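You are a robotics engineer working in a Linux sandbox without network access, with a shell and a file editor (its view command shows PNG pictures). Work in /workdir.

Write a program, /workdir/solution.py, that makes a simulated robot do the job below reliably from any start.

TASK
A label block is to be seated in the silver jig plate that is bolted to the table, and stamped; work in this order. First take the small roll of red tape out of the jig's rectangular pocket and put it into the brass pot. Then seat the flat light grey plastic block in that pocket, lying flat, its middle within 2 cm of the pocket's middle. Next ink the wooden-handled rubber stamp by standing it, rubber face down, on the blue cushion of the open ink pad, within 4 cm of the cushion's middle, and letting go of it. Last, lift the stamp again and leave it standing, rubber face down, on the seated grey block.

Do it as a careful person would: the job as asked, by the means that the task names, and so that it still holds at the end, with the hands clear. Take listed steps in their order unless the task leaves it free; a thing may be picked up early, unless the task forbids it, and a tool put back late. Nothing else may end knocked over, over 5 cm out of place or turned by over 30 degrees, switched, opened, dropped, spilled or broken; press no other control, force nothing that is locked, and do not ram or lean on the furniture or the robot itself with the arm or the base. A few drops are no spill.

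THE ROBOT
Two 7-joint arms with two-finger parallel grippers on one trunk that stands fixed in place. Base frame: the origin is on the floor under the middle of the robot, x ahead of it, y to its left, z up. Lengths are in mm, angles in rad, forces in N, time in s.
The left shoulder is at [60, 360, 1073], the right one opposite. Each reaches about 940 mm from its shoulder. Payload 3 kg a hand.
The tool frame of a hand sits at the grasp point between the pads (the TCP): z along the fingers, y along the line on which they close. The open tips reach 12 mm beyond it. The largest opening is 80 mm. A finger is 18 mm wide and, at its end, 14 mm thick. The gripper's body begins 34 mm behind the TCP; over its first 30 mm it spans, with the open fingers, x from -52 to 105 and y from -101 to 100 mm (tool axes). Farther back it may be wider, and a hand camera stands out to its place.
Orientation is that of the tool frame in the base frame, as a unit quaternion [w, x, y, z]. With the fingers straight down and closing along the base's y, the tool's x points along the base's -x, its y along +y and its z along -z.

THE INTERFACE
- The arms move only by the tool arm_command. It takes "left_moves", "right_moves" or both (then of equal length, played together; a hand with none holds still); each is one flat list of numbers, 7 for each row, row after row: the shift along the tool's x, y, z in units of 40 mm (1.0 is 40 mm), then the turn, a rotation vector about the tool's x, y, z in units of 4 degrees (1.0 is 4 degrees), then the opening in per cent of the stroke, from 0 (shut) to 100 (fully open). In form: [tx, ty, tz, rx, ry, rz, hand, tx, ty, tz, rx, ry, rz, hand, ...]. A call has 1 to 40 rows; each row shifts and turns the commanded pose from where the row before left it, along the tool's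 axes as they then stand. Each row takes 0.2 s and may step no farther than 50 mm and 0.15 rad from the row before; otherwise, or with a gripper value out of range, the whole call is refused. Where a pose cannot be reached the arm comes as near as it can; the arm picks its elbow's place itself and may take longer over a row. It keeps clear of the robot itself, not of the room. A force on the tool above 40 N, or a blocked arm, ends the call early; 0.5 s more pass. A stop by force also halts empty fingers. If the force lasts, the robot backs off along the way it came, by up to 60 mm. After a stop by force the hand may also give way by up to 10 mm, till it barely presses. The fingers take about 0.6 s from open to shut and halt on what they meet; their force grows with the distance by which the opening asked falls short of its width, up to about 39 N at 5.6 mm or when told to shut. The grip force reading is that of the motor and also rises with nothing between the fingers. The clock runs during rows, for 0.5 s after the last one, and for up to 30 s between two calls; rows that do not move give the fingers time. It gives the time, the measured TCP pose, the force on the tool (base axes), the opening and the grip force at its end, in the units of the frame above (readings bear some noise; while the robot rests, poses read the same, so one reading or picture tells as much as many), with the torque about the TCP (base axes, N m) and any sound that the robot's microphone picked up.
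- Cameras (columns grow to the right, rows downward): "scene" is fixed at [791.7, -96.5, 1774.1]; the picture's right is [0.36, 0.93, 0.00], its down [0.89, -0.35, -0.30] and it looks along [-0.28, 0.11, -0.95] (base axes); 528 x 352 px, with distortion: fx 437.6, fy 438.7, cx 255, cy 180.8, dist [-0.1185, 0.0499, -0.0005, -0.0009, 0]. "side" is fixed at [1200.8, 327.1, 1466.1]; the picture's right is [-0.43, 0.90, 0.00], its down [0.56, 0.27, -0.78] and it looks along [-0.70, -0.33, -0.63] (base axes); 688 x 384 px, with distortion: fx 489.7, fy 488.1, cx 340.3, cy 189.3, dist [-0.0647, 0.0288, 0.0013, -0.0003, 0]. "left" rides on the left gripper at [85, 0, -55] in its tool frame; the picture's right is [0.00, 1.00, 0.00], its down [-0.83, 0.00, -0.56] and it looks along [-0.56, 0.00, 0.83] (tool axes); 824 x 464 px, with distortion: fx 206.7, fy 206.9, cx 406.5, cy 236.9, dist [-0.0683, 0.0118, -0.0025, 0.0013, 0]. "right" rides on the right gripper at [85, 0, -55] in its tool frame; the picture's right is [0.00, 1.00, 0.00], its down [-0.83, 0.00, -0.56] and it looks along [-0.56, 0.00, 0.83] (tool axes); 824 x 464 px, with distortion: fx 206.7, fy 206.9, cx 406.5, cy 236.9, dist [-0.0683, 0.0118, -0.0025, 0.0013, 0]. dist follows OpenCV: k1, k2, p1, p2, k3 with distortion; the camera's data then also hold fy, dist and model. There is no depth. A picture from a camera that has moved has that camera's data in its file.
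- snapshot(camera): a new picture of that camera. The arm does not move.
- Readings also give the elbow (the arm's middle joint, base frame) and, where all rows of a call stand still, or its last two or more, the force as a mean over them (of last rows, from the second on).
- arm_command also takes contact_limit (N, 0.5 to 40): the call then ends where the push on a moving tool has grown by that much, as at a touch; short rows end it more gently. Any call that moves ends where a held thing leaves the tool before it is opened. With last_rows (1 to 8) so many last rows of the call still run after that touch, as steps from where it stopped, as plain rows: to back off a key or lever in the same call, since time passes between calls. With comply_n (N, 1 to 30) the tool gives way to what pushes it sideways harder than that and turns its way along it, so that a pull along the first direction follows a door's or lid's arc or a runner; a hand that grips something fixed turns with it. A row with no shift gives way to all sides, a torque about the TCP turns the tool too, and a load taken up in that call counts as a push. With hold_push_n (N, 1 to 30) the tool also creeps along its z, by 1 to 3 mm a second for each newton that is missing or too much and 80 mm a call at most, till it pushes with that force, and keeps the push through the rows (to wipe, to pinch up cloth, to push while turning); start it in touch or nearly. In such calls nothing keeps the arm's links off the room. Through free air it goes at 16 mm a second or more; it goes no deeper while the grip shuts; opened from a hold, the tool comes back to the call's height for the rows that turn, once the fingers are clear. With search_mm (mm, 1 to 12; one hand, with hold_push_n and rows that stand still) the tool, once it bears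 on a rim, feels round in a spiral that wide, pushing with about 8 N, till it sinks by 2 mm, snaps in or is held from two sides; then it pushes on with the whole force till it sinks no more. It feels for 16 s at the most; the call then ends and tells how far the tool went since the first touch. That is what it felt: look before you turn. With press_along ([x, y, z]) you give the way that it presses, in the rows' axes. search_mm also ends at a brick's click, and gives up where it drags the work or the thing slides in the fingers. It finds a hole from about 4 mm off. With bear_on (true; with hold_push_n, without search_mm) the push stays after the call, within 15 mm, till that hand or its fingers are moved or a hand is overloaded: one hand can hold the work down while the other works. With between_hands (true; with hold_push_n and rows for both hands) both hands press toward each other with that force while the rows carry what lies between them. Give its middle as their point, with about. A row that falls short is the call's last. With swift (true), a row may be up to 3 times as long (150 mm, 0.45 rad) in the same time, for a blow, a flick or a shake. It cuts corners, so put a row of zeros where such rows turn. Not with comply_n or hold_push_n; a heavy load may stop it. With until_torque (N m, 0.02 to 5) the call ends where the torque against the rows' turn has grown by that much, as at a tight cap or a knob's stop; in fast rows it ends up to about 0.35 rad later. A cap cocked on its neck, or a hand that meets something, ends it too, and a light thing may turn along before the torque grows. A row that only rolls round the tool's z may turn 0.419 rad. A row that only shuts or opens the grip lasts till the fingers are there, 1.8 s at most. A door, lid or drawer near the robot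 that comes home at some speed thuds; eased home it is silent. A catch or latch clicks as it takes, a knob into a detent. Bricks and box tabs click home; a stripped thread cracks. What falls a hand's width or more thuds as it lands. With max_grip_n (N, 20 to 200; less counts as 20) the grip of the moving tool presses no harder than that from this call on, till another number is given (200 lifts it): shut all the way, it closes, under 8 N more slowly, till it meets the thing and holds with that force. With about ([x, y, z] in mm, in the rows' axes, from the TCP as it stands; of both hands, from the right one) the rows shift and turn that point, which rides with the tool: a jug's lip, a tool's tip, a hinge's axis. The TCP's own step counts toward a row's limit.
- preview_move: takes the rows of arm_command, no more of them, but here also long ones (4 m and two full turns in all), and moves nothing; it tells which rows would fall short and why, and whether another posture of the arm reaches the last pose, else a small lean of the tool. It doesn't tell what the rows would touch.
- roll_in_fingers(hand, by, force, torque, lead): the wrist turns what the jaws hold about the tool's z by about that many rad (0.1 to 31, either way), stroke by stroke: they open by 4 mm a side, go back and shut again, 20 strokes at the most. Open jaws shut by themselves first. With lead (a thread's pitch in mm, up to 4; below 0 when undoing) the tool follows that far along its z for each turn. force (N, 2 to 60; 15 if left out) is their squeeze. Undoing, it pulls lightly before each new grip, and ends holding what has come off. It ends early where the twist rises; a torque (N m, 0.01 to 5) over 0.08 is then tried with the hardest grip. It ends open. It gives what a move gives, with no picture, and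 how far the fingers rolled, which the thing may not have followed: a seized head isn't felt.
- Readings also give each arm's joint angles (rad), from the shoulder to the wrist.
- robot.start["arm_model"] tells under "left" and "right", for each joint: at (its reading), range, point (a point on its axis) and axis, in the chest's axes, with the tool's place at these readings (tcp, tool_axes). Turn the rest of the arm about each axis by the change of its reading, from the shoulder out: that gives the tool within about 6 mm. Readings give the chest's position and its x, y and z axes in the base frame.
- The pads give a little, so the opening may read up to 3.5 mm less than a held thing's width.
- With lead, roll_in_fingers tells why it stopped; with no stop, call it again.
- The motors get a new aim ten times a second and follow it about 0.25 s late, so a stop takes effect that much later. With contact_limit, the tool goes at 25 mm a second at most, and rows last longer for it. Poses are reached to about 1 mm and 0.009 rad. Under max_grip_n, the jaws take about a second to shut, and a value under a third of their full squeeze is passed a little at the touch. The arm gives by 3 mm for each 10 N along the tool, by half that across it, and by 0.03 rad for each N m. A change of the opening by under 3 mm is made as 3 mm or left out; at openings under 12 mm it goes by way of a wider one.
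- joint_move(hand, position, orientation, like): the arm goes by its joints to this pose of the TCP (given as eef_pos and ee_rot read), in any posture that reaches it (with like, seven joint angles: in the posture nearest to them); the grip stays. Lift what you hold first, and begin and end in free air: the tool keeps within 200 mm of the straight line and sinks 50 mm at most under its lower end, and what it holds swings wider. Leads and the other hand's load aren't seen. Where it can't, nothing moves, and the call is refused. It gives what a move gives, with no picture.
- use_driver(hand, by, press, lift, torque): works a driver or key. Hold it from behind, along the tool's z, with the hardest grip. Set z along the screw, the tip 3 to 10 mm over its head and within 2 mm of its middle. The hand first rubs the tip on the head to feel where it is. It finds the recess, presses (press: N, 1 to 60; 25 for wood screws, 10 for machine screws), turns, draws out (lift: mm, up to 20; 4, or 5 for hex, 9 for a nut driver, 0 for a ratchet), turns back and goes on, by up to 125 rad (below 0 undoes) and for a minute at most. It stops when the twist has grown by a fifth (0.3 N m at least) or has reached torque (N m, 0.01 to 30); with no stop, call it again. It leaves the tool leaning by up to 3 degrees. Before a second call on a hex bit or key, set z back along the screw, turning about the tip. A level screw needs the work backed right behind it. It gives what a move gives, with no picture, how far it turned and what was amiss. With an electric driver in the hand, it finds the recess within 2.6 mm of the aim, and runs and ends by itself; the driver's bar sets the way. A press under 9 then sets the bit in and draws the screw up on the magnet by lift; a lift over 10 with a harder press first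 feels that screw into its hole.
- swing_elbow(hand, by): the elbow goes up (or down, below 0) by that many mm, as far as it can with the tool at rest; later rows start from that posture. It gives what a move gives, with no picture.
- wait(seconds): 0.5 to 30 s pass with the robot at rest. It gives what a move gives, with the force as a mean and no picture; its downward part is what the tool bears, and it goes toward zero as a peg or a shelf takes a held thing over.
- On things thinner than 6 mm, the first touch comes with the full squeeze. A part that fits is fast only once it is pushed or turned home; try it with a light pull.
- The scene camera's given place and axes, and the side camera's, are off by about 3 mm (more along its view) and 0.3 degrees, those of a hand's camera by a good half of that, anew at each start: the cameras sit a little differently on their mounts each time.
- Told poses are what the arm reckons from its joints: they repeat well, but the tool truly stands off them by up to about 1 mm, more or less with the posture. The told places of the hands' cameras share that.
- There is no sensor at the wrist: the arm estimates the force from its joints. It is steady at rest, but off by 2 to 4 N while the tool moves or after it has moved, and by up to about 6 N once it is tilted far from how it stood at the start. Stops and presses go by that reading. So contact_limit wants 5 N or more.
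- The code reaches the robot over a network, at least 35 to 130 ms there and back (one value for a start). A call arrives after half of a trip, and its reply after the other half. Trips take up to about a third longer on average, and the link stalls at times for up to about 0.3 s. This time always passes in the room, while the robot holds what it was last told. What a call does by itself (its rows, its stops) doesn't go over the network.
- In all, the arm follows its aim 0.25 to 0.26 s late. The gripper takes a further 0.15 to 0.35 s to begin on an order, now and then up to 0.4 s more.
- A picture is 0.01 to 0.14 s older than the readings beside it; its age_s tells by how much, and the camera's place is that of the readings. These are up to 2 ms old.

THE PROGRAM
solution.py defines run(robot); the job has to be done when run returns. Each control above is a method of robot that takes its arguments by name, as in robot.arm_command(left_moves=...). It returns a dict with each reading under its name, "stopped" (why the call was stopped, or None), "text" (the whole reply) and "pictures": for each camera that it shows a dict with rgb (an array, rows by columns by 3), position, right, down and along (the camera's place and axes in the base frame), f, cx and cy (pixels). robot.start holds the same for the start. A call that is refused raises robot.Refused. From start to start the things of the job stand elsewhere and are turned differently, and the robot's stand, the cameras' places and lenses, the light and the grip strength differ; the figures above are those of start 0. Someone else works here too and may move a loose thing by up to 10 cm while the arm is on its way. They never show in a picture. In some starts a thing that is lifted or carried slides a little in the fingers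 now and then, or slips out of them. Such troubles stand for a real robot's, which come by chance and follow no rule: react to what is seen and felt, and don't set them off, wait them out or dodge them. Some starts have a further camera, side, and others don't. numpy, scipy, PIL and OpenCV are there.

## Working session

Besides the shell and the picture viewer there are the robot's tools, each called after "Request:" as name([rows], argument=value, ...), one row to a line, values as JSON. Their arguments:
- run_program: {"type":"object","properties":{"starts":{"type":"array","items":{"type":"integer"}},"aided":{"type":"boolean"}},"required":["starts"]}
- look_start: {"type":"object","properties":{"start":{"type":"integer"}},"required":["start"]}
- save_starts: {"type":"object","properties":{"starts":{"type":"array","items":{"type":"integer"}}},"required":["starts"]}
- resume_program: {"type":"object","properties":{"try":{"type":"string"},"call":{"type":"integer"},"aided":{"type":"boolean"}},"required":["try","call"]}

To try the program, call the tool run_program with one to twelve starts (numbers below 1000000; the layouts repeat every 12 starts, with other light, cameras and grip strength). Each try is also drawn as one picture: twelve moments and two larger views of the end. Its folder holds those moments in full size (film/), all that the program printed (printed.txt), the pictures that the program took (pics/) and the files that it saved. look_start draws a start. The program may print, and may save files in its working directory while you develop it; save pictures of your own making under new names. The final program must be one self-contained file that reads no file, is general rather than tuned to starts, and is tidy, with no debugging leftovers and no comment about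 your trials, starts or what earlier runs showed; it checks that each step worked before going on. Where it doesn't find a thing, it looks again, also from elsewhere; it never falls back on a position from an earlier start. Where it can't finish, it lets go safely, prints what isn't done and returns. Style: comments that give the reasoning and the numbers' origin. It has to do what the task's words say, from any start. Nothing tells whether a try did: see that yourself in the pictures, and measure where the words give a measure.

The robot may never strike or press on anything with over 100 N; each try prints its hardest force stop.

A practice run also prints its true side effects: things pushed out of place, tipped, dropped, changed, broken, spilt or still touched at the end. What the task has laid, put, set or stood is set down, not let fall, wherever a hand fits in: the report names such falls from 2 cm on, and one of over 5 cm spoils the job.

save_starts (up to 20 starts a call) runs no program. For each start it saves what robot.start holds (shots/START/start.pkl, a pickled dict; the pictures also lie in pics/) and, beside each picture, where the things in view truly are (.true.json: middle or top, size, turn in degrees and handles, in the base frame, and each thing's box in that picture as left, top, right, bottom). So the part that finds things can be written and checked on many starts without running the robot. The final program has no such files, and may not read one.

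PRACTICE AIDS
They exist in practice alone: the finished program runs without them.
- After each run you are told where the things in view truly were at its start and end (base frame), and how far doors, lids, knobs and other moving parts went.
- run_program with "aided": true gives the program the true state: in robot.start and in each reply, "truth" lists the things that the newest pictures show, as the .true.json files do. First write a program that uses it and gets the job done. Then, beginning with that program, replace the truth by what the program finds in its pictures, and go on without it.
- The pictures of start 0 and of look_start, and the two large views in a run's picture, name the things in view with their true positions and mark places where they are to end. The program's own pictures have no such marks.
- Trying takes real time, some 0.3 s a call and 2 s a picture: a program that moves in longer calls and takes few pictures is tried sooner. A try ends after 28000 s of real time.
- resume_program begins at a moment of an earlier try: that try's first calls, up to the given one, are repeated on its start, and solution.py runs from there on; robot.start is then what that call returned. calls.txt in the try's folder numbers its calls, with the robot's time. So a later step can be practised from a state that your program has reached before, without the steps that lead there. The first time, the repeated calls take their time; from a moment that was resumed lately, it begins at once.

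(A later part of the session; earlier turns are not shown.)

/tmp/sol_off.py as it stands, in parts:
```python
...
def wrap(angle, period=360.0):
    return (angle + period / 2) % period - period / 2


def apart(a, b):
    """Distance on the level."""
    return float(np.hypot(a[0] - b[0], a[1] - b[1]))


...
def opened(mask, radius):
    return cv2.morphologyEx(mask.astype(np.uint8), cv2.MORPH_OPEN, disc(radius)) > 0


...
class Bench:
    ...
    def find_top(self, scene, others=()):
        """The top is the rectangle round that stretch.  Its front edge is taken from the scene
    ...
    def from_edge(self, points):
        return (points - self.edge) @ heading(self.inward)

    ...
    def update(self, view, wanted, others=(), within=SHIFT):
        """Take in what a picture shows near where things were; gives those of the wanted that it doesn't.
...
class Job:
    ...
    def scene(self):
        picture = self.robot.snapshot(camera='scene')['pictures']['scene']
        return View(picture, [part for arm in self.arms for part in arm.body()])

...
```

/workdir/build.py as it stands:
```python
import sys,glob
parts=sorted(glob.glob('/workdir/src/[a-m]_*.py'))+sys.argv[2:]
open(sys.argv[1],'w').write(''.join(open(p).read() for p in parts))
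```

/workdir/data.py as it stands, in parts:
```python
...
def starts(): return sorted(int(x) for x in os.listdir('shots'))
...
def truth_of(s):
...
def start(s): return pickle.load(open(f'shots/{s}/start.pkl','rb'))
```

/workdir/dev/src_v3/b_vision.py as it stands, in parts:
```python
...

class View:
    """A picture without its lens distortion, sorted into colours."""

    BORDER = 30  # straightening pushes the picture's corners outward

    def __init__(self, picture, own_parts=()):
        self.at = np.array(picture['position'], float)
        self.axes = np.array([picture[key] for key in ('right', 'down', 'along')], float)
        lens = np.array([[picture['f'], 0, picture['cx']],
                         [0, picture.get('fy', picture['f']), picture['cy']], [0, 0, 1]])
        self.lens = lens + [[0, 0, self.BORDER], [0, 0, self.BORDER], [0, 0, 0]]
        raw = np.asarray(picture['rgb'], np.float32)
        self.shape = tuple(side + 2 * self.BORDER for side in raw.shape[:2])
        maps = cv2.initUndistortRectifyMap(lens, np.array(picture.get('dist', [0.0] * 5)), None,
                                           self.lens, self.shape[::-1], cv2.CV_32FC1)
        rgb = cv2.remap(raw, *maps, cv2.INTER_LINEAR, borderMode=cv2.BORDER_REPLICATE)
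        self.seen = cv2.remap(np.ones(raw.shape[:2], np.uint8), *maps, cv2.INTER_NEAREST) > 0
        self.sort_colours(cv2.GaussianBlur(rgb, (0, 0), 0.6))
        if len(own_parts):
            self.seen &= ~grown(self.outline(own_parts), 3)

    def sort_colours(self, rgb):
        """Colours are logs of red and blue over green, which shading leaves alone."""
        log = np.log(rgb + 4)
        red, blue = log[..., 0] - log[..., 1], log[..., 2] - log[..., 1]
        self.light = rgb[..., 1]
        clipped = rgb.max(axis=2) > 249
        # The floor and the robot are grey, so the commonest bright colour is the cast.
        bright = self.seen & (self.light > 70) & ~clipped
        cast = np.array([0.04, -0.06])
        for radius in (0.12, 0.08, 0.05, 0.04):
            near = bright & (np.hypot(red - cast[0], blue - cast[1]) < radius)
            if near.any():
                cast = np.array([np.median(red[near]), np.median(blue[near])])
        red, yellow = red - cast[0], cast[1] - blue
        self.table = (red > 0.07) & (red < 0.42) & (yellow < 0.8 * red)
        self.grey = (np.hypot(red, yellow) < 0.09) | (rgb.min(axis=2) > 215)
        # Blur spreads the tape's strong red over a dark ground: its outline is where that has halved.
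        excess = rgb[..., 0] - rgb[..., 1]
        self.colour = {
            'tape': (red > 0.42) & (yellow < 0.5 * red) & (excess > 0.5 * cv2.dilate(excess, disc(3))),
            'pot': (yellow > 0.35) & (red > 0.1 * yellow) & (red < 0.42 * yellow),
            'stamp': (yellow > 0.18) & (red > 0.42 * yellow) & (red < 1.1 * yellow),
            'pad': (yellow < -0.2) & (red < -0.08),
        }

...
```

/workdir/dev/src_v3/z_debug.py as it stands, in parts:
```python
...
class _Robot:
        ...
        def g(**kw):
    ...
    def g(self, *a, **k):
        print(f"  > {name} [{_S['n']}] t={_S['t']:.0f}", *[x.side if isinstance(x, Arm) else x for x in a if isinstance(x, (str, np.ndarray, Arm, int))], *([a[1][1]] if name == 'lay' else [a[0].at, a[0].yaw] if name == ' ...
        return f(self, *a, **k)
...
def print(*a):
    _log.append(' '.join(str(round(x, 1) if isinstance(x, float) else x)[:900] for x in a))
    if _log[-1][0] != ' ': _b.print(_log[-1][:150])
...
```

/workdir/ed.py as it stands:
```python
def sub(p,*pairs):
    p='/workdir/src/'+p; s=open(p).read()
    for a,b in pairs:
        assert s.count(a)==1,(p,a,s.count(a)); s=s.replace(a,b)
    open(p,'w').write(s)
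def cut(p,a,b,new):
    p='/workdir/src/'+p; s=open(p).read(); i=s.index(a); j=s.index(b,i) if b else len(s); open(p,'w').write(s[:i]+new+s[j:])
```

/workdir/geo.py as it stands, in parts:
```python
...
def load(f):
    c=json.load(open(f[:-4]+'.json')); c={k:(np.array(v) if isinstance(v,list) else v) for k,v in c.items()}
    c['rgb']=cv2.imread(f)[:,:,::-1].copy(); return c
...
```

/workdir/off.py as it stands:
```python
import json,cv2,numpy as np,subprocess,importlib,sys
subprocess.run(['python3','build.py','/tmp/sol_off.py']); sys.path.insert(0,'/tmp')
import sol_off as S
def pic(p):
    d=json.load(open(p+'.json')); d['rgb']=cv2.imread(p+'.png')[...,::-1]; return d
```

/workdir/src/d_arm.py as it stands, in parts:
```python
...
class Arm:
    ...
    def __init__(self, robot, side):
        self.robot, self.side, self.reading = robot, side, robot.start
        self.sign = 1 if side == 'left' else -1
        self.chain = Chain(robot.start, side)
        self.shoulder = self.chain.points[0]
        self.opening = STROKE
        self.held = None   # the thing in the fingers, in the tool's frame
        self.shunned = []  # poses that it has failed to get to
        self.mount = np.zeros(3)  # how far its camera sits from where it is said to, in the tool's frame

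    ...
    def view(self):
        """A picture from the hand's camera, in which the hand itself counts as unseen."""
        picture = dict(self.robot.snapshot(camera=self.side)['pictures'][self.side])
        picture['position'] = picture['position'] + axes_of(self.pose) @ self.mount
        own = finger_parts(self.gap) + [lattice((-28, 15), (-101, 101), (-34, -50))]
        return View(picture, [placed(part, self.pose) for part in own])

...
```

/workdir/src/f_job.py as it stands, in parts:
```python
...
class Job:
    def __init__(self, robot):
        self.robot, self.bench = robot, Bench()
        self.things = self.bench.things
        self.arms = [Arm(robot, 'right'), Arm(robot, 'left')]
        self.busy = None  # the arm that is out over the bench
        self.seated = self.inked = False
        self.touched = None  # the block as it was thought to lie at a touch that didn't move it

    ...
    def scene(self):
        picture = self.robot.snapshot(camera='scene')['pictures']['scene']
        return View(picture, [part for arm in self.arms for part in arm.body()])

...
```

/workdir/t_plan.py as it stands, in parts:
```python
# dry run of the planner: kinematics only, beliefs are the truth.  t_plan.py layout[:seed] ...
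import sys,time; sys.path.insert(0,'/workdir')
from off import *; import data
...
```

```bash
cd /workdir; cp -r src dev/src_v4; cat > /tmp/e.py <<'E'
import sys; sys.path.insert(0,'/workdir')
from ed import sub, cut
sub('b_vision.py',('''class View:
    """A picture without its lens distortion, sorted into colours."""
''','''def tints(rgb):
    """Logs of red and of blue over green, which shading leaves alone."""
    log = np.log(rgb + 4)
    return log[..., ::2] - log[..., 1:2]


def colour_cast(picture):
    """A camera's tint of grey, from a wide view: the floor and the robot are grey and fill
    about half of it, so theirs is the commonest tint.  Dark and clipped pixels tell nothing."""
    rgb = cv2.GaussianBlur(np.asarray(picture['rgb'], np.float32), (0, 0), 0.6)
    found = tints(rgb[(rgb[..., 1] > 60) & (rgb.max(axis=2) < 250)])
    counts, edges, _ = np.histogram2d(*found.T, bins=200, range=[(-0.5, 0.5)] * 2)
    peak = np.unravel_index(np.argmax(cv2.GaussianBlur(counts, (0, 0), 5.0)), counts.shape)
    return ((edges[:-1] + edges[1:]) / 2)[list(peak)]


class View:
    """A picture without its lens distortion, sorted into colours."""
'''),
("def __init__(self, picture, own_parts=()):","def __init__(self, picture, cast, own_parts=()):"),
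("self.sort_colours(cv2.GaussianBlur(rgb, (0, 0), 0.6))","self.sort_colours(cv2.GaussianBlur(rgb, (0, 0), 0.6), cast)"))
cut('b_vision.py',"    def sort_colours(self, rgb):","        self.table = (red","""    def sort_colours(self, rgb, cast):
        tint = (tints(rgb) - cast).astype(np.float32)
        self.light, red, yellow = rgb[..., 1], tint[..., 0], -tint[..., 1]
""")
sub('d_arm.py',("        self.mount = np.zeros(3)  # how","        self.cast = colour_cast(robot.start['pictures'][side])\n        self.mount = np.zeros(3)  # how"),
("return View(picture, [placed","return View(picture, self.cast, [placed"))
sub('f_job.py',("        self.busy = None  # the arm that is out","        self.cast = colour_cast(robot.start['pictures']['scene'])\n        self.busy = None  # the arm that is out"),
("return View(picture, [part","return View(picture, self.cast, [part"))
E
python3 /tmp/e.py; cat ed.py; sed -n 30,85p src/b_vision.py; cat t_plan.py
```

```text
def sub(p,*pairs):
    p='/workdir/src/'+p; s=open(p).read()
    for a,b in pairs:
        assert s.count(a)==1,(p,a,s.count(a)); s=s.replace(a,b)
    open(p,'w').write(s)
def cut(p,a,b,new):
    p='/workdir/src/'+p; s=open(p).read(); i=s.index(a); j=s.index(b,i) if b else len(s); open(p,'w').write(s[:i]+new+s[j:])
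def tints(rgb):
    """Logs of red and of blue over green, which shading leaves alone."""
    log = np.log(rgb + 4)
    return log[..., ::2] - log[..., 1:2]


def colour_cast(picture):
    """A camera's tint of grey, from a wide view: the floor and the robot are grey and fill
    about half of it, so theirs is the commonest tint.  Dark and clipped pixels tell nothing."""
    rgb = cv2.GaussianBlur(np.asarray(picture['rgb'], np.float32), (0, 0), 0.6)
    found = tints(rgb[(rgb[..., 1] > 60) & (rgb.max(axis=2) < 250)])
    counts, edges, _ = np.histogram2d(*found.T, bins=200, range=[(-0.5, 0.5)] * 2)
    peak = np.unravel_index(np.argmax(cv2.GaussianBlur(counts, (0, 0), 5.0)), counts.shape)
    return ((edges[:-1] + edges[1:]) / 2)[list(peak)]


class View:
    """A picture without its lens distortion, sorted into colours."""

    BORDER = 30  # straightening pushes the picture's corners outward

    def __init__(self, picture, cast, own_parts=()):
        self.at = np.array(picture['position'], float)
        self.axes = np.array([picture[key] for key in ('right', 'down', 'along')], float)
        lens = np.array([[picture['f'], 0, picture['cx']],
                         [0, picture.get('fy', picture['f']), picture['cy']], [0, 0, 1]])
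        self.lens = lens + [[0, 0, self.BORDER], [0, 0, self.BORDER], [0, 0, 0]]
        raw = np.asarray(picture['rgb'], np.float32)
        self.shape = tuple(side + 2 * self.BORDER for side in raw.shape[:2])
        maps = cv2.initUndistortRectifyMap(lens, np.array(picture.get('dist', [0.0] * 5)), None,
                                           self.lens, self.shape[::-1], cv2.CV_32FC1)
        rgb = cv2.remap(raw, *maps, cv2.INTER_LINEAR, borderMode=cv2.BORDER_REPLICATE)
        self.seen = cv2.remap(np.ones(raw.shape[:2], np.uint8), *maps, cv2.INTER_NEAREST) > 0
        self.sort_colours(cv2.GaussianBlur(rgb, (0, 0), 0.6), cast)
        if len(own_parts):
            self.seen &= ~grown(self.outline(own_parts), 3)

    def sort_colours(self, rgb, cast):
        tint = (tints(rgb) - cast).astype(np.float32)
        self.light, red, yellow = rgb[..., 1], tint[..., 0], -tint[..., 1]
        self.table = (red > 0.07) & (red < 0.42) & (yellow < 0.8 * red)
        self.grey = (np.hypot(red, yellow) < 0.09) | (rgb.min(axis=2) > 215)
        # Blur spreads the tape's strong red over a dark ground: its outline is where that has halved.
        excess = rgb[..., 0] - rgb[..., 1]
        self.colour = {
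            'tape': (red > 0.42) & (yellow < 0.5 * red) & (excess > 0.5 * cv2.dilate(excess, disc(3))),
            'pot': (yellow > 0.35) & (red > 0.1 * yellow) & (red < 0.42 * yellow),
            'stamp': (yellow > 0.18) & (red > 0.42 * yellow) & (red < 1.1 * yellow),
            'pad': (yellow < -0.2) & (red < -0.08),
        }

    def depth(self, points):
        return (points - self.at) @ self.axes[2]

    def project(self, points):
        local = (points - self.at) @ self.axes.T @ self.lens.T
# dry run of the planner: kinematics only, beliefs are the truth.  t_plan.py layout[:seed] ...
import sys,time; sys.path.insert(0,'/workdir')
from off import *; import data
from scipy.spatial.transform import Rotation as R
np.set_printoptions(precision=0,suppress=True,linewidth=200)
HOOK=None; LOG=[]; VERB='-v' in sys.argv
def say(*a):
    LOG.append(' '.join(str(x) for x in a))
class Fake:
    class Refused(Exception): pass
    def __init__(s,st): s.start=dict(st); s.r=dict(st); s.ch={k:S.Chain(st,k) for k in('left','right')}; s.hops=0; s.rows=0; s.low=99
    def put(s,side,q):
        P,_,T=s.ch[side].frames(q); x,y,z,w=R.from_matrix(T).as_quat()
        s.r={**s.r,side+'_joint angles':q,side+'_eef_pos':P[7],side+'_ee_rot':[w,x,y,z],'stopped':None}
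        if s.job.bench.fixtures: s.low=min(s.low,s.ch[side].clearance(q,s.ob))
    def joint_move(s,hand,position,orientation,like):
        s.hops+=1; s.put(hand,np.array(like)); return s.r
    def preview_move(s,**k): return {'text':'ok'}
    def arm_command(s,**k):
        side='left' if 'left_moves' in k else 'right'; ch=s.ch[side]; q=np.array(s.r[side+'_joint angles'])
        P,_,T=ch.frames(q); p=P[7]; s.r={**s.r,'stopped':None}
        if s.job.bench.fixtures: s.ob=s.job.bench.obstacles(but=['tape','stamp'],with_top=True)
        for row in np.reshape(k[side+'_moves'],(-1,7)):
            assert np.linalg.norm(row[:3])*40<=50 and np.radians(np.linalg.norm(row[3:6])*4)<=0.15,row
            s.rows+=1; p=p+T@row[:3]*40; T=T@R.from_rotvec(row[3:6]*4,degrees=True).as_matrix()
            q2=ch.solve(q,S.pose_of(p,T))
            if q2 is None or (q2<ch.low).any() or (q2>ch.high).any(): say('   FELL SHORT',side,p,None if q2 is None else np.degrees(q2)); break
            q=q2; s.put(side,q)
        s.r={**s.r,side+'_finger_gap':row[6]*0.8 if row[6]>0 else s.width}
        return s.r
def dry(layout,seed):
    CL=[]; LOG.clear(); st=data.start(layout); f=Fake(st); f.width=12
    job=S.Job(f); f.job=job; b=job.bench
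    views=[S.View(st['pictures'][k]) for k in('scene','right','left')]
    b.find_top(views[0],views[1:]); T=data.truth_of(layout)
    b.inward=T['jig'][3]+90; b.edge=b.edge+S.heading(b.inward)*(b.from_edge(T['jig'][:3])-110)
    for n,k,z in(('pad','cushion',780),('jig','jig',780),('block','block',780),('pot','pot',780),('tape','tape',799.5),('stamp','stamp',780)):
        b.things[n]=S.Thing(n,(*T[k][:2],z),S.turn('z',T[k][3]),5)
    job.scene=lambda:None
    for job.busy in job.arms: job.retire()
    ref=f'dev/begin/{layout}'
    import os
    if os.path.exists(ref+'_scene.png'):
        views=[S.View(pic(ref+'_'+k)) for k in('scene','right','left')]; e,i=b.edge,b.inward; b.find_top(views[0],views[1:]); b.edge,b.inward=e,i
    b.chart_fixtures(views,[a.shoulder for a in job.arms])
    if seed>=300:
        U=data.truth_of(seed-300); Rz=S.turn('z',T['jig'][3]-U['jig'][3])
        for n,k in(('pad','cushion'),('block','block'),('pot','pot'),('tape','tape'),('stamp','stamp')):
            at=Rz@(np.array(U[k][:3])-U['jig'][:3])+T['jig'][:3]; at[2]=b.things[n].at[2]
            b.things[n]=S.Thing(n,at,Rz@S.turn('z',U[k][3]),5)
        say('mixed',{n:t.at[:2] for n,t in b.things.items()})
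    elif seed>=100:
        rng=np.random.default_rng(seed*12+layout); T=b.things
        if seed<200:
            n='tape'; ends=(T['jig'].at,T['pot'].at); job.still_to_do=lambda:['tape']*(not b.tape_in_pot())
        else:
            n='stamp'; job.inked=bool(rng.integers(2)); ends=(T['pad'].at,T['jig'].at if job.inked else T['stamp'].at); job.seated=True
            T['tape']=S.Thing('tape',T['pot'].at+35*S.UP,S.turn('x',90),5); T['block']=job.pocket(T['block'])
        ob=b.obstacles(but=[n])
        for _ in range(500):
            at=ends[0]+rng.uniform(0,1)*(ends[1]-ends[0])+rng.uniform(0,70)*S.heading(rng.uniform(0,360))
            ax=S.turn('z',rng.uniform(0,360))@([np.eye(3),S.turn('x',90)][seed%2] if n=='tape' else [np.eye(3),S.turn('x',91),S.turn('x',91),S.turn('y',109)][seed%4])
            at[2]=780-min((np.vstack(S.SHAPES[n])@ax.T)[:,2].min(),0)
            new=S.Thing(n,at,ax,5); pts=S.GRID[S.footprint(new.parts())]+780*S.UP
            if ob.clearance(pts)>0 and S.on_map(b.inside,at)>35: T[n]=new; say('put',n,at,'upright' if new.upright else 'lying',ob.clearance(pts)); break
    elif seed:
        rng=np.random.default_rng(seed*12+layout); n=['tape','block','stamp','pot','pad'][seed%5]; th=b.things[n]
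        ob=b.obstacles(but=[n])
        for _ in range(300):
            at=th.at+rng.uniform(50,100)*S.heading(rng.uniform(0,360)); at[2]=789.5 if n=='tape' else 780
            new=S.Thing(n,at,S.turn('z',rng.uniform(-25,25))@th.axes,5); pts=S.GRID[S.footprint(new.parts())]+780*S.UP
            if ob.clearance(pts)>5 and S.on_map(b.inside,at)>35: b.things[n]=new; say('moved',n,th.at,at); break
    b.update=lambda *a,**k:[]; b.find_on_jig=lambda v:b.things["block"]; b.fit_edge=lambda *a:True; b.block_in_place=lambda v:True
    for a in job.arms: a.view=lambda:None; a.calibrate=lambda:None; a.check_hold=lambda v:None
    def feel(arm,pose,force=6.):
        who=sys._getframe(1).f_code.co_name; touch=who in('set_down','press') or (who=='lay' and arm.held)
        arm.move(S.shifted(pose,(11.5 if who=='set_down' else 5.5)*S.UP*bool(touch)),step=20.)
        if who in('pick','set_down','press'): CL.append(round(S.Obstacles(b.fixtures,0).clearance(S.placed(S.HAND,arm.pose))))
        return bool(touch)
    S.Arm.feel=feel
    def wrapm(name):
        g=getattr(job,name)
        def h(*a):
            if name=='pick': f.width=S.grip_width(a[2]); say(' pick',a[2].name,a[0].side,a[1])
            if name=='scoop': f.width=12; say(' scoop',a[0].side,a[1],b.things['block'].at)
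            if name=='lay': say(' lay',a[1][1],np.degrees(a[0].joints))
            r=g(*a)
            if name=='lay': say('   end',np.degrees(a[0].joints))
            if name=='press': say(' press',r[0].side,r[0].pose,'->',r[1][:4])
            if name=='set_down': say('  down',a[2],a[0].pose)
            return r
        setattr(job,name,h)
    for n in('pick','set_down','scoop','lay','press'): wrapm(n)
    if HOOK: HOOK(job,f)
    S.print=say; J=S.Job; S.Job=lambda r:job; t0=time.process_time()
    try: S.run(f)
    finally: S.Job=J
    bad=[l for l in LOG if 'setback' in l or 'SHORT' in l]
    picks=''.join(l.split()[1][0]+l.split()[2][0].upper()+' ' for l in LOG if l.startswith(' pick'))
    print(f"{layout}:{seed} {LOG[-1][:40]} {picks} press {sum(l.startswith(' press') for l in LOG)} hops {f.hops} rows {f.rows} link {f.low:.0f} fix {min(CL+[999])} cpu {time.process_time()-t0:.0f} trouble {len(bad)}",LOG[0] if seed else '',*[l[:110] for l in dict.fromkeys(bad)][:2],flush=True)
    if VERB: print('\n'.join(list(dict.fromkeys(LOG))[:40]))
for a in sys.argv[1:]*(__name__=='__main__'):
    if a[0]!='-': l,_,s=a.partition(':'); dry(int(l),int(s or 0))
```

Request:
save_starts(starts=[3000,3001,3002,3003,3004,3005,3006,3007,3008,3009,3010,3011,3012,3013,3014,3015,3016,3017,3018,2003])

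```text
shots/3000: start.pkl, pics/000_scene.true.json, pics/000_right.true.json, pics/000_left.true.json, pics/000_side.true.json
shots/3001: start.pkl, pics/000_scene.true.json, pics/000_right.true.json, pics/000_left.true.json, pics/000_side.true.json
shots/3002: start.pkl, pics/000_scene.true.json, pics/000_right.true.json, pics/000_left.true.json, pics/000_side.true.json
shots/3003: start.pkl, pics/000_scene.true.json, pics/000_right.true.json, pics/000_left.true.json, pics/000_side.true.json
shots/3004: start.pkl, pics/000_scene.true.json, pics/000_right.true.json, pics/000_left.true.json, pics/000_side.true.json
shots/3005: start.pkl, pics/000_scene.true.json, pics/000_right.true.json, pics/000_left.true.json, pics/000_side.true.json
shots/3006: start.pkl, pics/000_scene.true.json, pics/000_right.true.json, pics/000_left.true.json, pics/000_side.true.json
shots/3007: start.pkl, pics/000_scene.true.json, pics/000_right.true.json, pics/000_left.true.json, pics/000_side.true.json
shots/3008: start.pkl, pics/000_scene.true.json, pics/000_right.true.json, pics/000_left.true.json, pics/000_side.true.json
shots/3009: start.pkl, pics/000_scene.true.json, pics/000_right.true.json, pics/000_left.true.json, pics/000_side.true.json
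shots/3010: start.pkl, pics/000_scene.true.json, pics/000_right.true.json, pics/000_left.true.json, pics/000_side.true.json
shots/3011: start.pkl, pics/000_scene.true.json, pics/000_right.true.json, pics/000_left.true.json, pics/000_side.true.json
shots/3012: start.pkl, pics/000_scene.true.json, pics/000_right.true.json, pics/000_left.true.json, pics/000_side.true.json
shots/3013: start.pkl, pics/000_scene.true.json, pics/000_right.true.json, pics/000_left.true.json, pics/000_side.true.json
shots/3014: start.pkl, pics/000_scene.true.json, pics/000_right.true.json, pics/000_left.true.json, pics/000_side.true.json
shots/3015: start.pkl, pics/000_scene.true.json, pics/000_right.true.json, pics/000_left.true.json, pics/000_side.true.json
shots/3016: start.pkl, pics/000_scene.true.json, pics/000_right.true.json, pics/000_left.true.json, pics/000_side.true.json
shots/3017: start.pkl, pics/000_scene.true.json, pics/000_right.true.json, pics/000_left.true.json, pics/000_side.true.json
shots/3018: start.pkl, pics/000_scene.true.json, pics/000_right.true.json, pics/000_left.true.json, pics/000_side.true.json
shots/2003: start.pkl, pics/000_scene.true.json, pics/000_right.true.json, pics/000_left.true.json, pics/000_side.true.json
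```

Request:
save_starts(starts=[3019,3020,3021,3022,3023,3024,3025,3026,3027,3028,3029,3030,3031,3032,3033,3034,3035,3036,3037,3038])

```text
shots/3019: start.pkl, pics/000_scene.true.json, pics/000_right.true.json, pics/000_left.true.json, pics/000_side.true.json
shots/3020: start.pkl, pics/000_scene.true.json, pics/000_right.true.json, pics/000_left.true.json, pics/000_side.true.json
shots/3021: start.pkl, pics/000_scene.true.json, pics/000_right.true.json, pics/000_left.true.json, pics/000_side.true.json
shots/3022: start.pkl, pics/000_scene.true.json, pics/000_right.true.json, pics/000_left.true.json, pics/000_side.true.json
shots/3023: start.pkl, pics/000_scene.true.json, pics/000_right.true.json, pics/000_left.true.json, pics/000_side.true.json
shots/3024: start.pkl, pics/000_scene.true.json, pics/000_right.true.json, pics/000_left.true.json, pics/000_side.true.json
shots/3025: start.pkl, pics/000_scene.true.json, pics/000_right.true.json, pics/000_left.true.json, pics/000_side.true.json
shots/3026: start.pkl, pics/000_scene.true.json, pics/000_right.true.json, pics/000_left.true.json, pics/000_side.true.json
shots/3027: start.pkl, pics/000_scene.true.json, pics/000_right.true.json, pics/000_left.true.json, pics/000_side.true.json
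shots/3028: start.pkl, pics/000_scene.true.json, pics/000_right.true.json, pics/000_left.true.json, pics/000_side.true.json
shots/3029: start.pkl, pics/000_scene.true.json, pics/000_right.true.json, pics/000_left.true.json, pics/000_side.true.json
shots/3030: start.pkl, pics/000_scene.true.json, pics/000_right.true.json, pics/000_left.true.json, pics/000_side.true.json
shots/3031: start.pkl, pics/000_scene.true.json, pics/000_right.true.json, pics/000_left.true.json, pics/000_side.true.json
shots/3032: start.pkl, pics/000_scene.true.json, pics/000_right.true.json, pics/000_left.true.json, pics/000_side.true.json
shots/3033: start.pkl, pics/000_scene.true.json, pics/000_right.true.json, pics/000_left.true.json, pics/000_side.true.json
shots/3034: start.pkl, pics/000_scene.true.json, pics/000_right.true.json, pics/000_left.true.json, pics/000_side.true.json
shots/3035: start.pkl, pics/000_scene.true.json, pics/000_right.true.json, pics/000_left.true.json, pics/000_side.true.json
shots/3036: start.pkl, pics/000_scene.true.json, pics/000_right.true.json, pics/000_left.true.json, pics/000_side.true.json
shots/3037: start.pkl, pics/000_scene.true.json, pics/000_right.true.json, pics/000_left.true.json, pics/000_side.true.json
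shots/3038: start.pkl, pics/000_scene.true.json, pics/000_right.true.json, pics/000_left.true.json, pics/000_side.true.json
```

Request:
save_starts(starts=[3039,3040,3041,3042,3043,3044,3045,3046,3047,3048,3049,3050,3051,3052,3053,3054,3055,3056,3057,3058])

```text
shots/3039: start.pkl, pics/000_scene.true.json, pics/000_right.true.json, pics/000_left.true.json, pics/000_side.true.json
shots/3040: start.pkl, pics/000_scene.true.json, pics/000_right.true.json, pics/000_left.true.json, pics/000_side.true.json
shots/3041: start.pkl, pics/000_scene.true.json, pics/000_right.true.json, pics/000_left.true.json, pics/000_side.true.json
shots/3042: start.pkl, pics/000_scene.true.json, pics/000_right.true.json, pics/000_left.true.json, pics/000_side.true.json
shots/3043: start.pkl, pics/000_scene.true.json, pics/000_right.true.json, pics/000_left.true.json, pics/000_side.true.json
shots/3044: start.pkl, pics/000_scene.true.json, pics/000_right.true.json, pics/000_left.true.json, pics/000_side.true.json
shots/3045: start.pkl, pics/000_scene.true.json, pics/000_right.true.json, pics/000_left.true.json, pics/000_side.true.json
shots/3046: start.pkl, pics/000_scene.true.json, pics/000_right.true.json, pics/000_left.true.json, pics/000_side.true.json
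shots/3047: start.pkl, pics/000_scene.true.json, pics/000_right.true.json, pics/000_left.true.json, pics/000_side.true.json
shots/3048: start.pkl, pics/000_scene.true.json, pics/000_right.true.json, pics/000_left.true.json, pics/000_side.true.json
shots/3049: start.pkl, pics/000_scene.true.json, pics/000_right.true.json, pics/000_left.true.json, pics/000_side.true.json
shots/3050: start.pkl, pics/000_scene.true.json, pics/000_right.true.json, pics/000_left.true.json, pics/000_side.true.json
shots/3051: start.pkl, pics/000_scene.true.json, pics/000_right.true.json, pics/000_left.true.json, pics/000_side.true.json
shots/3052: start.pkl, pics/000_scene.true.json, pics/000_right.true.json, pics/000_left.true.json, pics/000_side.true.json
shots/3053: start.pkl, pics/000_scene.true.json, pics/000_right.true.json, pics/000_left.true.json, pics/000_side.true.json
shots/3054: start.pkl, pics/000_scene.true.json, pics/000_right.true.json, pics/000_left.true.json, pics/000_side.true.json
shots/3055: start.pkl, pics/000_scene.true.json, pics/000_right.true.json, pics/000_left.true.json, pics/000_side.true.json
shots/3056: start.pkl, pics/000_scene.true.json, pics/000_right.true.json, pics/000_left.true.json, pics/000_side.true.json
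shots/3057: start.pkl, pics/000_scene.true.json, pics/000_right.true.json, pics/000_left.true.json, pics/000_side.true.json
shots/3058: start.pkl, pics/000_scene.true.json, pics/000_right.true.json, pics/000_left.true.json, pics/000_side.true.json
```

Request:
save_starts(starts=[3059,3060,3061,3062,3063,3064,3065,3066,3067,3068,3069,3070,3071,3072,3073,3074,3075,3076,3077,3078])

```text
shots/3059: start.pkl, pics/000_scene.true.json, pics/000_right.true.json, pics/000_left.true.json, pics/000_side.true.json
shots/3060: start.pkl, pics/000_scene.true.json, pics/000_right.true.json, pics/000_left.true.json, pics/000_side.true.json
shots/3061: start.pkl, pics/000_scene.true.json, pics/000_right.true.json, pics/000_left.true.json, pics/000_side.true.json
shots/3062: start.pkl, pics/000_scene.true.json, pics/000_right.true.json, pics/000_left.true.json, pics/000_side.true.json
shots/3063: start.pkl, pics/000_scene.true.json, pics/000_right.true.json, pics/000_left.true.json, pics/000_side.true.json
shots/3064: start.pkl, pics/000_scene.true.json, pics/000_right.true.json, pics/000_left.true.json, pics/000_side.true.json
shots/3065: start.pkl, pics/000_scene.true.json, pics/000_right.true.json, pics/000_left.true.json, pics/000_side.true.json
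shots/3066: start.pkl, pics/000_scene.true.json, pics/000_right.true.json, pics/000_left.true.json, pics/000_side.true.json
shots/3067: start.pkl, pics/000_scene.true.json, pics/000_right.true.json, pics/000_left.true.json, pics/000_side.true.json
shots/3068: start.pkl, pics/000_scene.true.json, pics/000_right.true.json, pics/000_left.true.json, pics/000_side.true.json
shots/3069: start.pkl, pics/000_scene.true.json, pics/000_right.true.json, pics/000_left.true.json, pics/000_side.true.json
shots/3070: start.pkl, pics/000_scene.true.json, pics/000_right.true.json, pics/000_left.true.json, pics/000_side.true.json
shots/3071: start.pkl, pics/000_scene.true.json, pics/000_right.true.json, pics/000_left.true.json, pics/000_side.true.json
shots/3072: start.pkl, pics/000_scene.true.json, pics/000_right.true.json, pics/000_left.true.json, pics/000_side.true.json
shots/3073: start.pkl, pics/000_scene.true.json, pics/000_right.true.json, pics/000_left.true.json, pics/000_side.true.json
shots/3074: start.pkl, pics/000_scene.true.json, pics/000_right.true.json, pics/000_left.true.json, pics/000_side.true.json
shots/3075: start.pkl, pics/000_scene.true.json, pics/000_right.true.json, pics/000_left.true.json, pics/000_side.true.json
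shots/3076: start.pkl, pics/000_scene.true.json, pics/000_right.true.json, pics/000_left.true.json, pics/000_side.true.json
shots/3077: start.pkl, pics/000_scene.true.json, pics/000_right.true.json, pics/000_left.true.json, pics/000_side.true.json
shots/3078: start.pkl, pics/000_scene.true.json, pics/000_right.true.json, pics/000_left.true.json, pics/000_side.true.json
```

Request:
save_starts(starts=[3079,3080,3081,3082,3083,3084,3085,3086,3087,3088,3089,3090,3091,3092,3093,3094,3095,3096,3097,3098])

```text
shots/3079: start.pkl, pics/000_scene.true.json, pics/000_right.true.json, pics/000_left.true.json, pics/000_side.true.json
shots/3080: start.pkl, pics/000_scene.true.json, pics/000_right.true.json, pics/000_left.true.json, pics/000_side.true.json
shots/3081: start.pkl, pics/000_scene.true.json, pics/000_right.true.json, pics/000_left.true.json, pics/000_side.true.json
shots/3082: start.pkl, pics/000_scene.true.json, pics/000_right.true.json, pics/000_left.true.json, pics/000_side.true.json
shots/3083: start.pkl, pics/000_scene.true.json, pics/000_right.true.json, pics/000_left.true.json, pics/000_side.true.json
shots/3084: start.pkl, pics/000_scene.true.json, pics/000_right.true.json, pics/000_left.true.json, pics/000_side.true.json
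shots/3085: start.pkl, pics/000_scene.true.json, pics/000_right.true.json, pics/000_left.true.json, pics/000_side.true.json
shots/3086: start.pkl, pics/000_scene.true.json, pics/000_right.true.json, pics/000_left.true.json, pics/000_side.true.json
shots/3087: start.pkl, pics/000_scene.true.json, pics/000_right.true.json, pics/000_left.true.json, pics/000_side.true.json
shots/3088: start.pkl, pics/000_scene.true.json, pics/000_right.true.json, pics/000_left.true.json, pics/000_side.true.json
shots/3089: start.pkl, pics/000_scene.true.json, pics/000_right.true.json, pics/000_left.true.json, pics/000_side.true.json
shots/3090: start.pkl, pics/000_scene.true.json, pics/000_right.true.json, pics/000_left.true.json, pics/000_side.true.json
shots/3091: start.pkl, pics/000_scene.true.json, pics/000_right.true.json, pics/000_left.true.json, pics/000_side.true.json
shots/3092: start.pkl, pics/000_scene.true.json, pics/000_right.true.json, pics/000_left.true.json, pics/000_side.true.json
shots/3093: start.pkl, pics/000_scene.true.json, pics/000_right.true.json, pics/000_left.true.json, pics/000_side.true.json
shots/3094: start.pkl, pics/000_scene.true.json, pics/000_right.true.json, pics/000_left.true.json, pics/000_side.true.json
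shots/3095: start.pkl, pics/000_scene.true.json, pics/000_right.true.json, pics/000_left.true.json, pics/000_side.true.json
shots/3096: start.pkl, pics/000_scene.true.json, pics/000_right.true.json, pics/000_left.true.json, pics/000_side.true.json
shots/3097: start.pkl, pics/000_scene.true.json, pics/000_right.true.json, pics/000_left.true.json, pics/000_side.true.json
shots/3098: start.pkl, pics/000_scene.true.json, pics/000_right.true.json, pics/000_left.true.json, pics/000_side.true.json
```

```bash
cd /workdir; cat data.py; ls shots | wc -l; ls dev dev/begin | head -80; df -h . | tail -1
```

```text
import json,glob,pickle,os,numpy as np
def starts(): return sorted(int(x) for x in os.listdir('shots'))
_lay={}
def truth_of(s):
    k=s%12
    if k not in _lay:
        T={}
        for s2 in starts():
            if s2%12==k:
                for f in glob.glob(f'shots/{s2}/pics/*.true.json'):
                    for t in json.load(open(f))['things']: T[t['name']+('_top' if 'top' in t else '')]=t
        N={'insulating tape':'tape','brass oil pot':'pot','plastic test coupon':'block','pocket of the coupon jig_top':'jig','rubber stamp':'stamp','ink pad_top':'cushion','ink pad':'pad','spindle tool':'spindle'}
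        _lay[k]={N[n]:np.array(t.get('centre',t.get('top'))+[t['yaw']]) for n,t in T.items() if n in N}
    return _lay[k]
def start(s): return pickle.load(open(f'shots/{s}/start.pkl','rb'))
161
dev:
base.py
clear.py
final_candidate_1.py
ik1.py
p1.py
p2.py
p3.py
p4.py
p5.py
replay.py
rerun.py
src_v1
src_v2
src_v3
src_v4
stamp_shape.py
stamp_shape2.py
stamp_test.py
t_absent.py
t_block.py
t_cal.py
t_cast0.py
t_cast1.py
t_fix.py
t_hold.py
t_hold2.py
t_jig.py
t_reg.py
t_stamp.py
t_two.py
x2.py
x_force.py
x_jig.py
x_joints.py
x_probe.py
x_rub.py
x_watch.py
/dev/vda        252G  4.7G   77G   6% /ls: cannot access 'dev/begin': No such file or directory
```

```bash
cd /workdir; sed -i "s/views=\[S.View(st\['pictures'\]\[k\]) for k in('scene','right','left')\]/views=[S.View(st['pictures'][k],S.colour_cast(st['pictures'][k])) for k in('scene','right','left')]/" t_plan.py
cat > dev/t_start.py <<'E'
# what the program makes of the first pictures of many starts
import sys,glob,os,time,pickle; sys.path.insert(0,'/workdir'); sys.path.insert(0,'/workdir/dev')
from off import *; import data
cv2.setNumThreads(1)
TN={'tape':'tape','pot':'pot','stamp':'stamp','pad':'cushion','block':'block','jig':'jig'}
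class Fake:
    def __init__(s,st): s.start=st
    def snapshot(s,camera): return s.start
def ratio(p,c):
    rgb=cv2.GaussianBlur(p['rgb'].astype(np.float32),(0,0),.6); f=S.tints(rgb[(rgb[...,1]>60)&(rgb.max(2)<250)])
    H,e,_=np.histogram2d(*f.T,bins=200,range=[(-.5,.5)]*2); H=cv2.GaussianBlur(H,(0,0),5.); g=(e[1:]+e[:-1])/2
    far=np.hypot(g[:,None]-c[0],g[None]-c[1])>.1
    return (H*far).max()/H.max(), np.median(rgb[...,1][np.linalg.norm(S.tints(rgb)-c,axis=-1)<.04])
part,parts=int(sys.argv[1]),int(sys.argv[2])
for s in [int(a) for a in sys.argv[3:]] or data.starts()[part::parts]:
    st=data.start(s); T=data.truth_of(s); job=S.Job(Fake(st)); b=job.bench
    v=job.scene(); hv=[a.view() for a in job.arms]
    r=[ratio(st['pictures'][k],c) for k,c in zip(('scene','right','left'),[job.cast]+[a.cast for a in job.arms])]
    b.find_top(v,hv)
    out=dict(s=s,r=r,casts=[job.cast]+[a.cast for a in job.arms],n=S.wrap(b.inward-T['jig'][3]-90),e=b.from_edge(T['jig'][:3])-110,top=b.top.sum())
    for name,view in zip(('scene','right','left'),[v]+hv):
        b.things.clear(); b.update(view,S.NAMES,within=np.inf)
        out[name]={n:(S.apart(t.at,T[TN[n]]),S.wrap(t.yaw-T[TN[n]][3],360 if n=='pad' else 180),t.upright,t.doubt) for n,t in b.things.items()}
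    pickle.dump(out,open(f'/tmp/ts/{s}.pkl','wb'))
E
mkdir -p /tmp/ts; export OMP_NUM_THREADS=1 OPENBLAS_NUM_THREADS=1; (python3 dev/t_start.py 0 2 & sleep 2; python3 dev/t_start.py 1 2; wait) 2>&1 | tail; ls /tmp/ts | wc -l
```

```text
Still running in the background as job /tmp/bash_jobs.1000/8137c5fdc208 (pid 11195).
```

```bash
cd /workdir; ls /tmp/ts | wc -l; cat > dev/t_start_sum.py <<'E'
import glob,pickle,numpy as np,collections
np.set_printoptions(precision=2,suppress=True,linewidth=200)
R=sorted((pickle.load(open(f,'rb')) for f in glob.glob('/tmp/ts/*.pkl')),key=lambda r:r['s'])
print(len(R))
a=np.array([r['r'] for r in R]); print('ratio max',a[...,0].max(0),'grey light',a[...,1].min(0),a[...,1].max(0))
c=np.array([r['casts'] for r in R]); print(c.min(0).ravel(),c.max(0).ravel())
for r in R:
    if abs(r['n'])>1.5 or abs(r['e'])>10: print('edge',r['s'],r['s']%12,round(r['n'],1),round(r['e'],1),r['top'])
for L in range(12):
    Q=[r for r in R if r['s']%12==L]
    tops=[r['top'] for r in Q]
    print(L,len(Q),'top',min(tops),max(tops),*[f"| {cam[0]} "+' '.join(f"{n[:2]}{sum(n in r[cam] for r in Q)}" for n in('pad','jig','block','pot','tape','stamp')) for cam in('scene','right','left')])
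for r in R:
    for cam in('scene','right','left'):
        for n,(e,y,up,d) in r[cam].items():
            if e>max(d,12) or not up or (n in('pad','jig','block') and abs(y)>10): print(r['s'],r['s']%12,cam,n,round(e),round(y),up,round(d))
E
python3 dev/t_start_sum.py
```

```text
147
147
ratio max [0.44 0.42 0.57] grey light [83.16 88.31 92.34] [163.96 252.25 175.97]
[-0.06 -0.15 -0.15 -0.15 -0.02 -0.14] [0.2  0.05 0.12 0.03 0.14 0.01]
edge 5 5 -0.1 10.2 45598
edge 11 11 0.1 10.1 40867
edge 24 0 -0.4 10.4 42253
edge 1000 4 0.4 -10.6 38356
edge 3004 4 0.2 -10.8 38071
edge 3012 0 -0.3 10.2 42247
0 13 top 41447 42655 | s pa12 ji13 bl13 po13 ta13 st13 | r pa13 ji13 bl13 po13 ta13 st13 | l pa13 ji7 bl13 po13 ta13 st13
1 13 top 42692 43850 | s pa11 ji12 bl13 po13 ta12 st13 | r pa13 ji13 bl13 po12 ta13 st12 | l pa13 ji2 bl13 po9 ta13 st13
2 13 top 43904 45457 | s pa13 ji13 bl13 po13 ta13 st13 | r pa13 ji13 bl13 po11 ta13 st13 | l pa13 ji4 bl13 po13 ta13 st13
3 13 top 46125 49016 | s pa12 ji11 bl13 po13 ta12 st13 | r pa13 ji13 bl13 po13 ta13 st11 | l pa13 ji9 bl13 po13 ta13 st12
4 13 top 38071 39240 | s pa12 ji13 bl13 po13 ta13 st13 | r pa13 ji13 bl13 po13 ta13 st11 | l pa13 ji3 bl13 po13 ta13 st10
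5 12 top 44630 45598 | s pa12 ji12 bl12 po12 ta12 st12 | r pa12 ji12 bl12 po6 ta11 st7 | l pa12 ji2 bl9 po12 ta3 st9
6 12 top 44548 45395 | s pa11 ji12 bl10 po12 ta12 st12 | r pa12 ji12 bl12 po12 ta12 st12 | l pa12 ji5 bl12 po12 ta12 st11
7 12 top 40548 41414 | s pa11 ji11 bl11 po12 ta11 st12 | r pa12 ji12 bl12 po12 ta12 st11 | l pa12 ji2 bl12 po12 ta12 st12
8 12 top 42918 43692 | s pa8 ji11 bl12 po12 ta12 st12 | r pa10 ji12 bl12 po12 ta12 st9 | l pa12 ji3 bl12 po12 ta12 st9
9 11 top 42663 43769 | s pa11 ji11 bl11 po11 ta11 st11 | r pa11 ji11 bl11 po11 ta11 st11 | l pa11 ji1 bl11 po11 ta11 st11
10 11 top 43033 43748 | s pa10 ji11 bl10 po11 ta11 st11 | r pa11 ji11 bl11 po11 ta11 st7 | l pa11 ji10 bl11 po11 ta11 st11
11 12 top 39311 40867 | s pa11 ji12 bl12 po12 ta12 st12 | r pa12 ji12 bl12 po12 ta12 st9 | l pa12 ji5 bl12 po12 ta12 st10
2 2 left tape 25 85 True 22
3 3 left jig 100 0 True 19
4 4 left stamp 20 6 False 16
8 8 right stamp 38 6 False 19
11 11 left jig 70 0 True 19
14 2 left jig 580 9 True 18
14 2 left tape 23 85 True 21
16 4 left stamp 49 87 False 20
18 6 left tape 21 4 True 19
24 0 left jig 70 -1 True 18
25 1 left jig 87 0 True 21
32 8 left tape 20 45 True 19
32 8 left stamp 42 86 False 17
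33 9 left tape 24 -72 True 20
1000 4 right stamp 30 -6 False 16
1042 10 right stamp 24 -11 False 15
1048 4 right stamp 31 -1 False 14
1049 5 left tape 25 -52 True 20
2003 11 left tape 23 -30 True 20
3000 0 left tape 21 -28 True 19
3006 6 left jig 87 0 True 18
3016 4 left tape 25 44 True 18
3023 11 left jig 65 0 True 21
3027 3 left jig 99 -1 True 20
3037 1 left jig 82 1 True 20
3046 10 scene tape 11 5 False 13
3047 11 right stamp 25 -7 False 17
3047 11 left tape 26 -30 True 20
3050 2 left tape 23 85 True 20
3058 10 left jig 56 0 True 18
3059 11 left jig 62 -1 True 20
3070 10 left jig 62 0 True 21
3071 11 right stamp 33 -5 False 18
3071 11 left tape 18 -30 True 18
3079 7 left tape 21 28 True 20
3083 11 left tape 22 -30 True 20
3092 8 left tape 21 45 True 19
```

```bash
cd /workdir; cat > dev/t_quality.py <<'E'
import sys,glob,os,time,pickle; sys.path.insert(0,'/workdir')
from off import *; import data
np.set_printoptions(precision=2,suppress=True,linewidth=200)
rows={}
for s in data.starts():
    if s<3000 or s>9999: continue
    st=data.start(s); row=[]
    for k in('scene','right','left'):
        p=st['pictures'][k]; c=S.colour_cast(p); raw=p['rgb'].astype(np.float32); rgb=cv2.GaussianBlur(raw,(0,0),.6); t=S.tints(rgb)-c
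        tb=S.opened((t[...,0]>.07)&(t[...,0]<.42)&(-t[...,1]<.8*t[...,0]),3); g=S.opened(np.linalg.norm(t,axis=-1)<.06,3)&(rgb[...,1]>60)
        hp=raw[...,1]-cv2.GaussianBlur(raw[...,1],(0,0),1.5)
        gr=np.hypot(*np.gradient(raw[...,1])); gb=np.hypot(*np.gradient(cv2.GaussianBlur(raw[...,1],(0,0),2)))
        row.append([np.median(rgb[...,1][tb]),np.median(t[...,0][tb]),np.median(np.abs(hp[tb]))/np.median(rgb[...,1][tb])*100,np.percentile(gr,99.7)/np.percentile(gb,99.7),(raw.max(2)>250).mean()*100,np.std(t[...,0][tb]-cv2.GaussianBlur(t[...,0],(0,0),3)[tb])*10])
    rows[s]=row
K=np.array(list(rows)); A=np.array(list(rows.values()))
for j,n in enumerate(['bench light','bench red','noise','sharp','clipped','chroma noise']):
    for i,k in enumerate(('scene','right','left')):
        o=np.argsort(A[:,i,j]); print(n,k,'low',K[o[:3]],A[o[:3],i,j],'median',np.median(A[:,i,j]).round(2),'high',K[o[-3:]],A[o[-3:],i,j])
E
python3 dev/t_quality.py; ls /tmp/ts | wc -l
```

```text
bench light scene low [3020 3075 3023] [47.26 50.72 51.26] median 67.6 high [3090 3010 3058] [84.58 87.63 99.74]
bench light right low [3017 3026 3065] [49.79 59.15 59.22] median 77.23 high [3010 3001 3008] [ 96.86 115.76 144.46]
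bench light left low [3081 3008 3080] [55.21 58.41 60.92] median 77.03 high [3052 3043 3088] [ 96.44  98.3  101.34]
bench red scene low [3041 3015 3009] [0.15 0.16 0.16] median 0.18 high [3075 3023 3020] [0.2  0.2  0.21]
bench red right low [3079 3064 3067] [0.15 0.15 0.15] median 0.17 high [3017 3058 3018] [0.18 0.18 0.18]
bench red left low [3095 3009 3052] [0.17 0.17 0.17] median 0.18 high [3008 3077 3089] [0.19 0.19 0.19]
noise scene low [3041 3088 3065] [1.4  1.44 1.48] median 2.13 high [3048 3023 3051] [3.4  3.49 3.84]
noise right low [3066 3036 3095] [1.07 1.15 1.18] median 1.8 high [3014 3075 3042] [2.69 2.7  2.98]
noise left low [3088 3068 3028] [1.05 1.18 1.21] median 1.62 high [3070 3006 3023] [2.56 2.58 2.59]
sharp scene low [3093 3073 3039] [2.4  2.46 2.46] median 2.85 high [3028 3030 3057] [3.36 3.37 3.42]
sharp right low [3052 3067 3029] [1.8  1.82 1.82] median 2.29 high [3046 3064 3008] [3.04 3.05 3.05]
sharp left low [3088 3025 3046] [1.78 1.82 1.85] median 2.5 high [3043 3037 3005] [3.19 3.2  3.22]
clipped scene low [3001 3006 3024] [0. 0. 0.] median 2.97 high [3072 3059 3029] [7.45 8.37 8.69]
clipped right low [3000 3005 3006] [0. 0. 0.] median 0.1 high [3066 3001 3008] [ 3.39  5.98 34.36]
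clipped left low [3003 3005 3006] [0. 0. 0.] median 0.04 high [3028 3000 3088] [1.96 2.28 4.16]
chroma noise scene low [3010 3041 3065] [0.18 0.19 0.19] median 0.22 high [3048 3023 3051] [0.28 0.29 0.29]
chroma noise right low [3052 3027 3031] [0.16 0.17 0.17] median 0.19 high [3017 3042 3005] [0.24 0.25 0.47]
chroma noise left low [3038 3068 3016] [0.16 0.16 0.16] median 0.19 high [3053 3023 3005] [0.24 0.24 0.25]
158
```

```bash
cd /workdir; python3 - <<'E'
import cv2,numpy as np
ims=[cv2.resize(cv2.imread(f'shots/{s}/pics/000_{c}.png'),(618,348)) for s,c in((3008,'right'),(3001,'right'),(3005,'right'),(3017,'right'),(3058,'scene'),(3023,'scene'))]
cv2.imwrite('/tmp/a.png',np.vstack([np.hstack(ims[i:i+2]) for i in(0,2,4)]))
E
cat /tmp/bash_jobs.1000/8137c5fdc208/stdout
```

```text
(no output)
```

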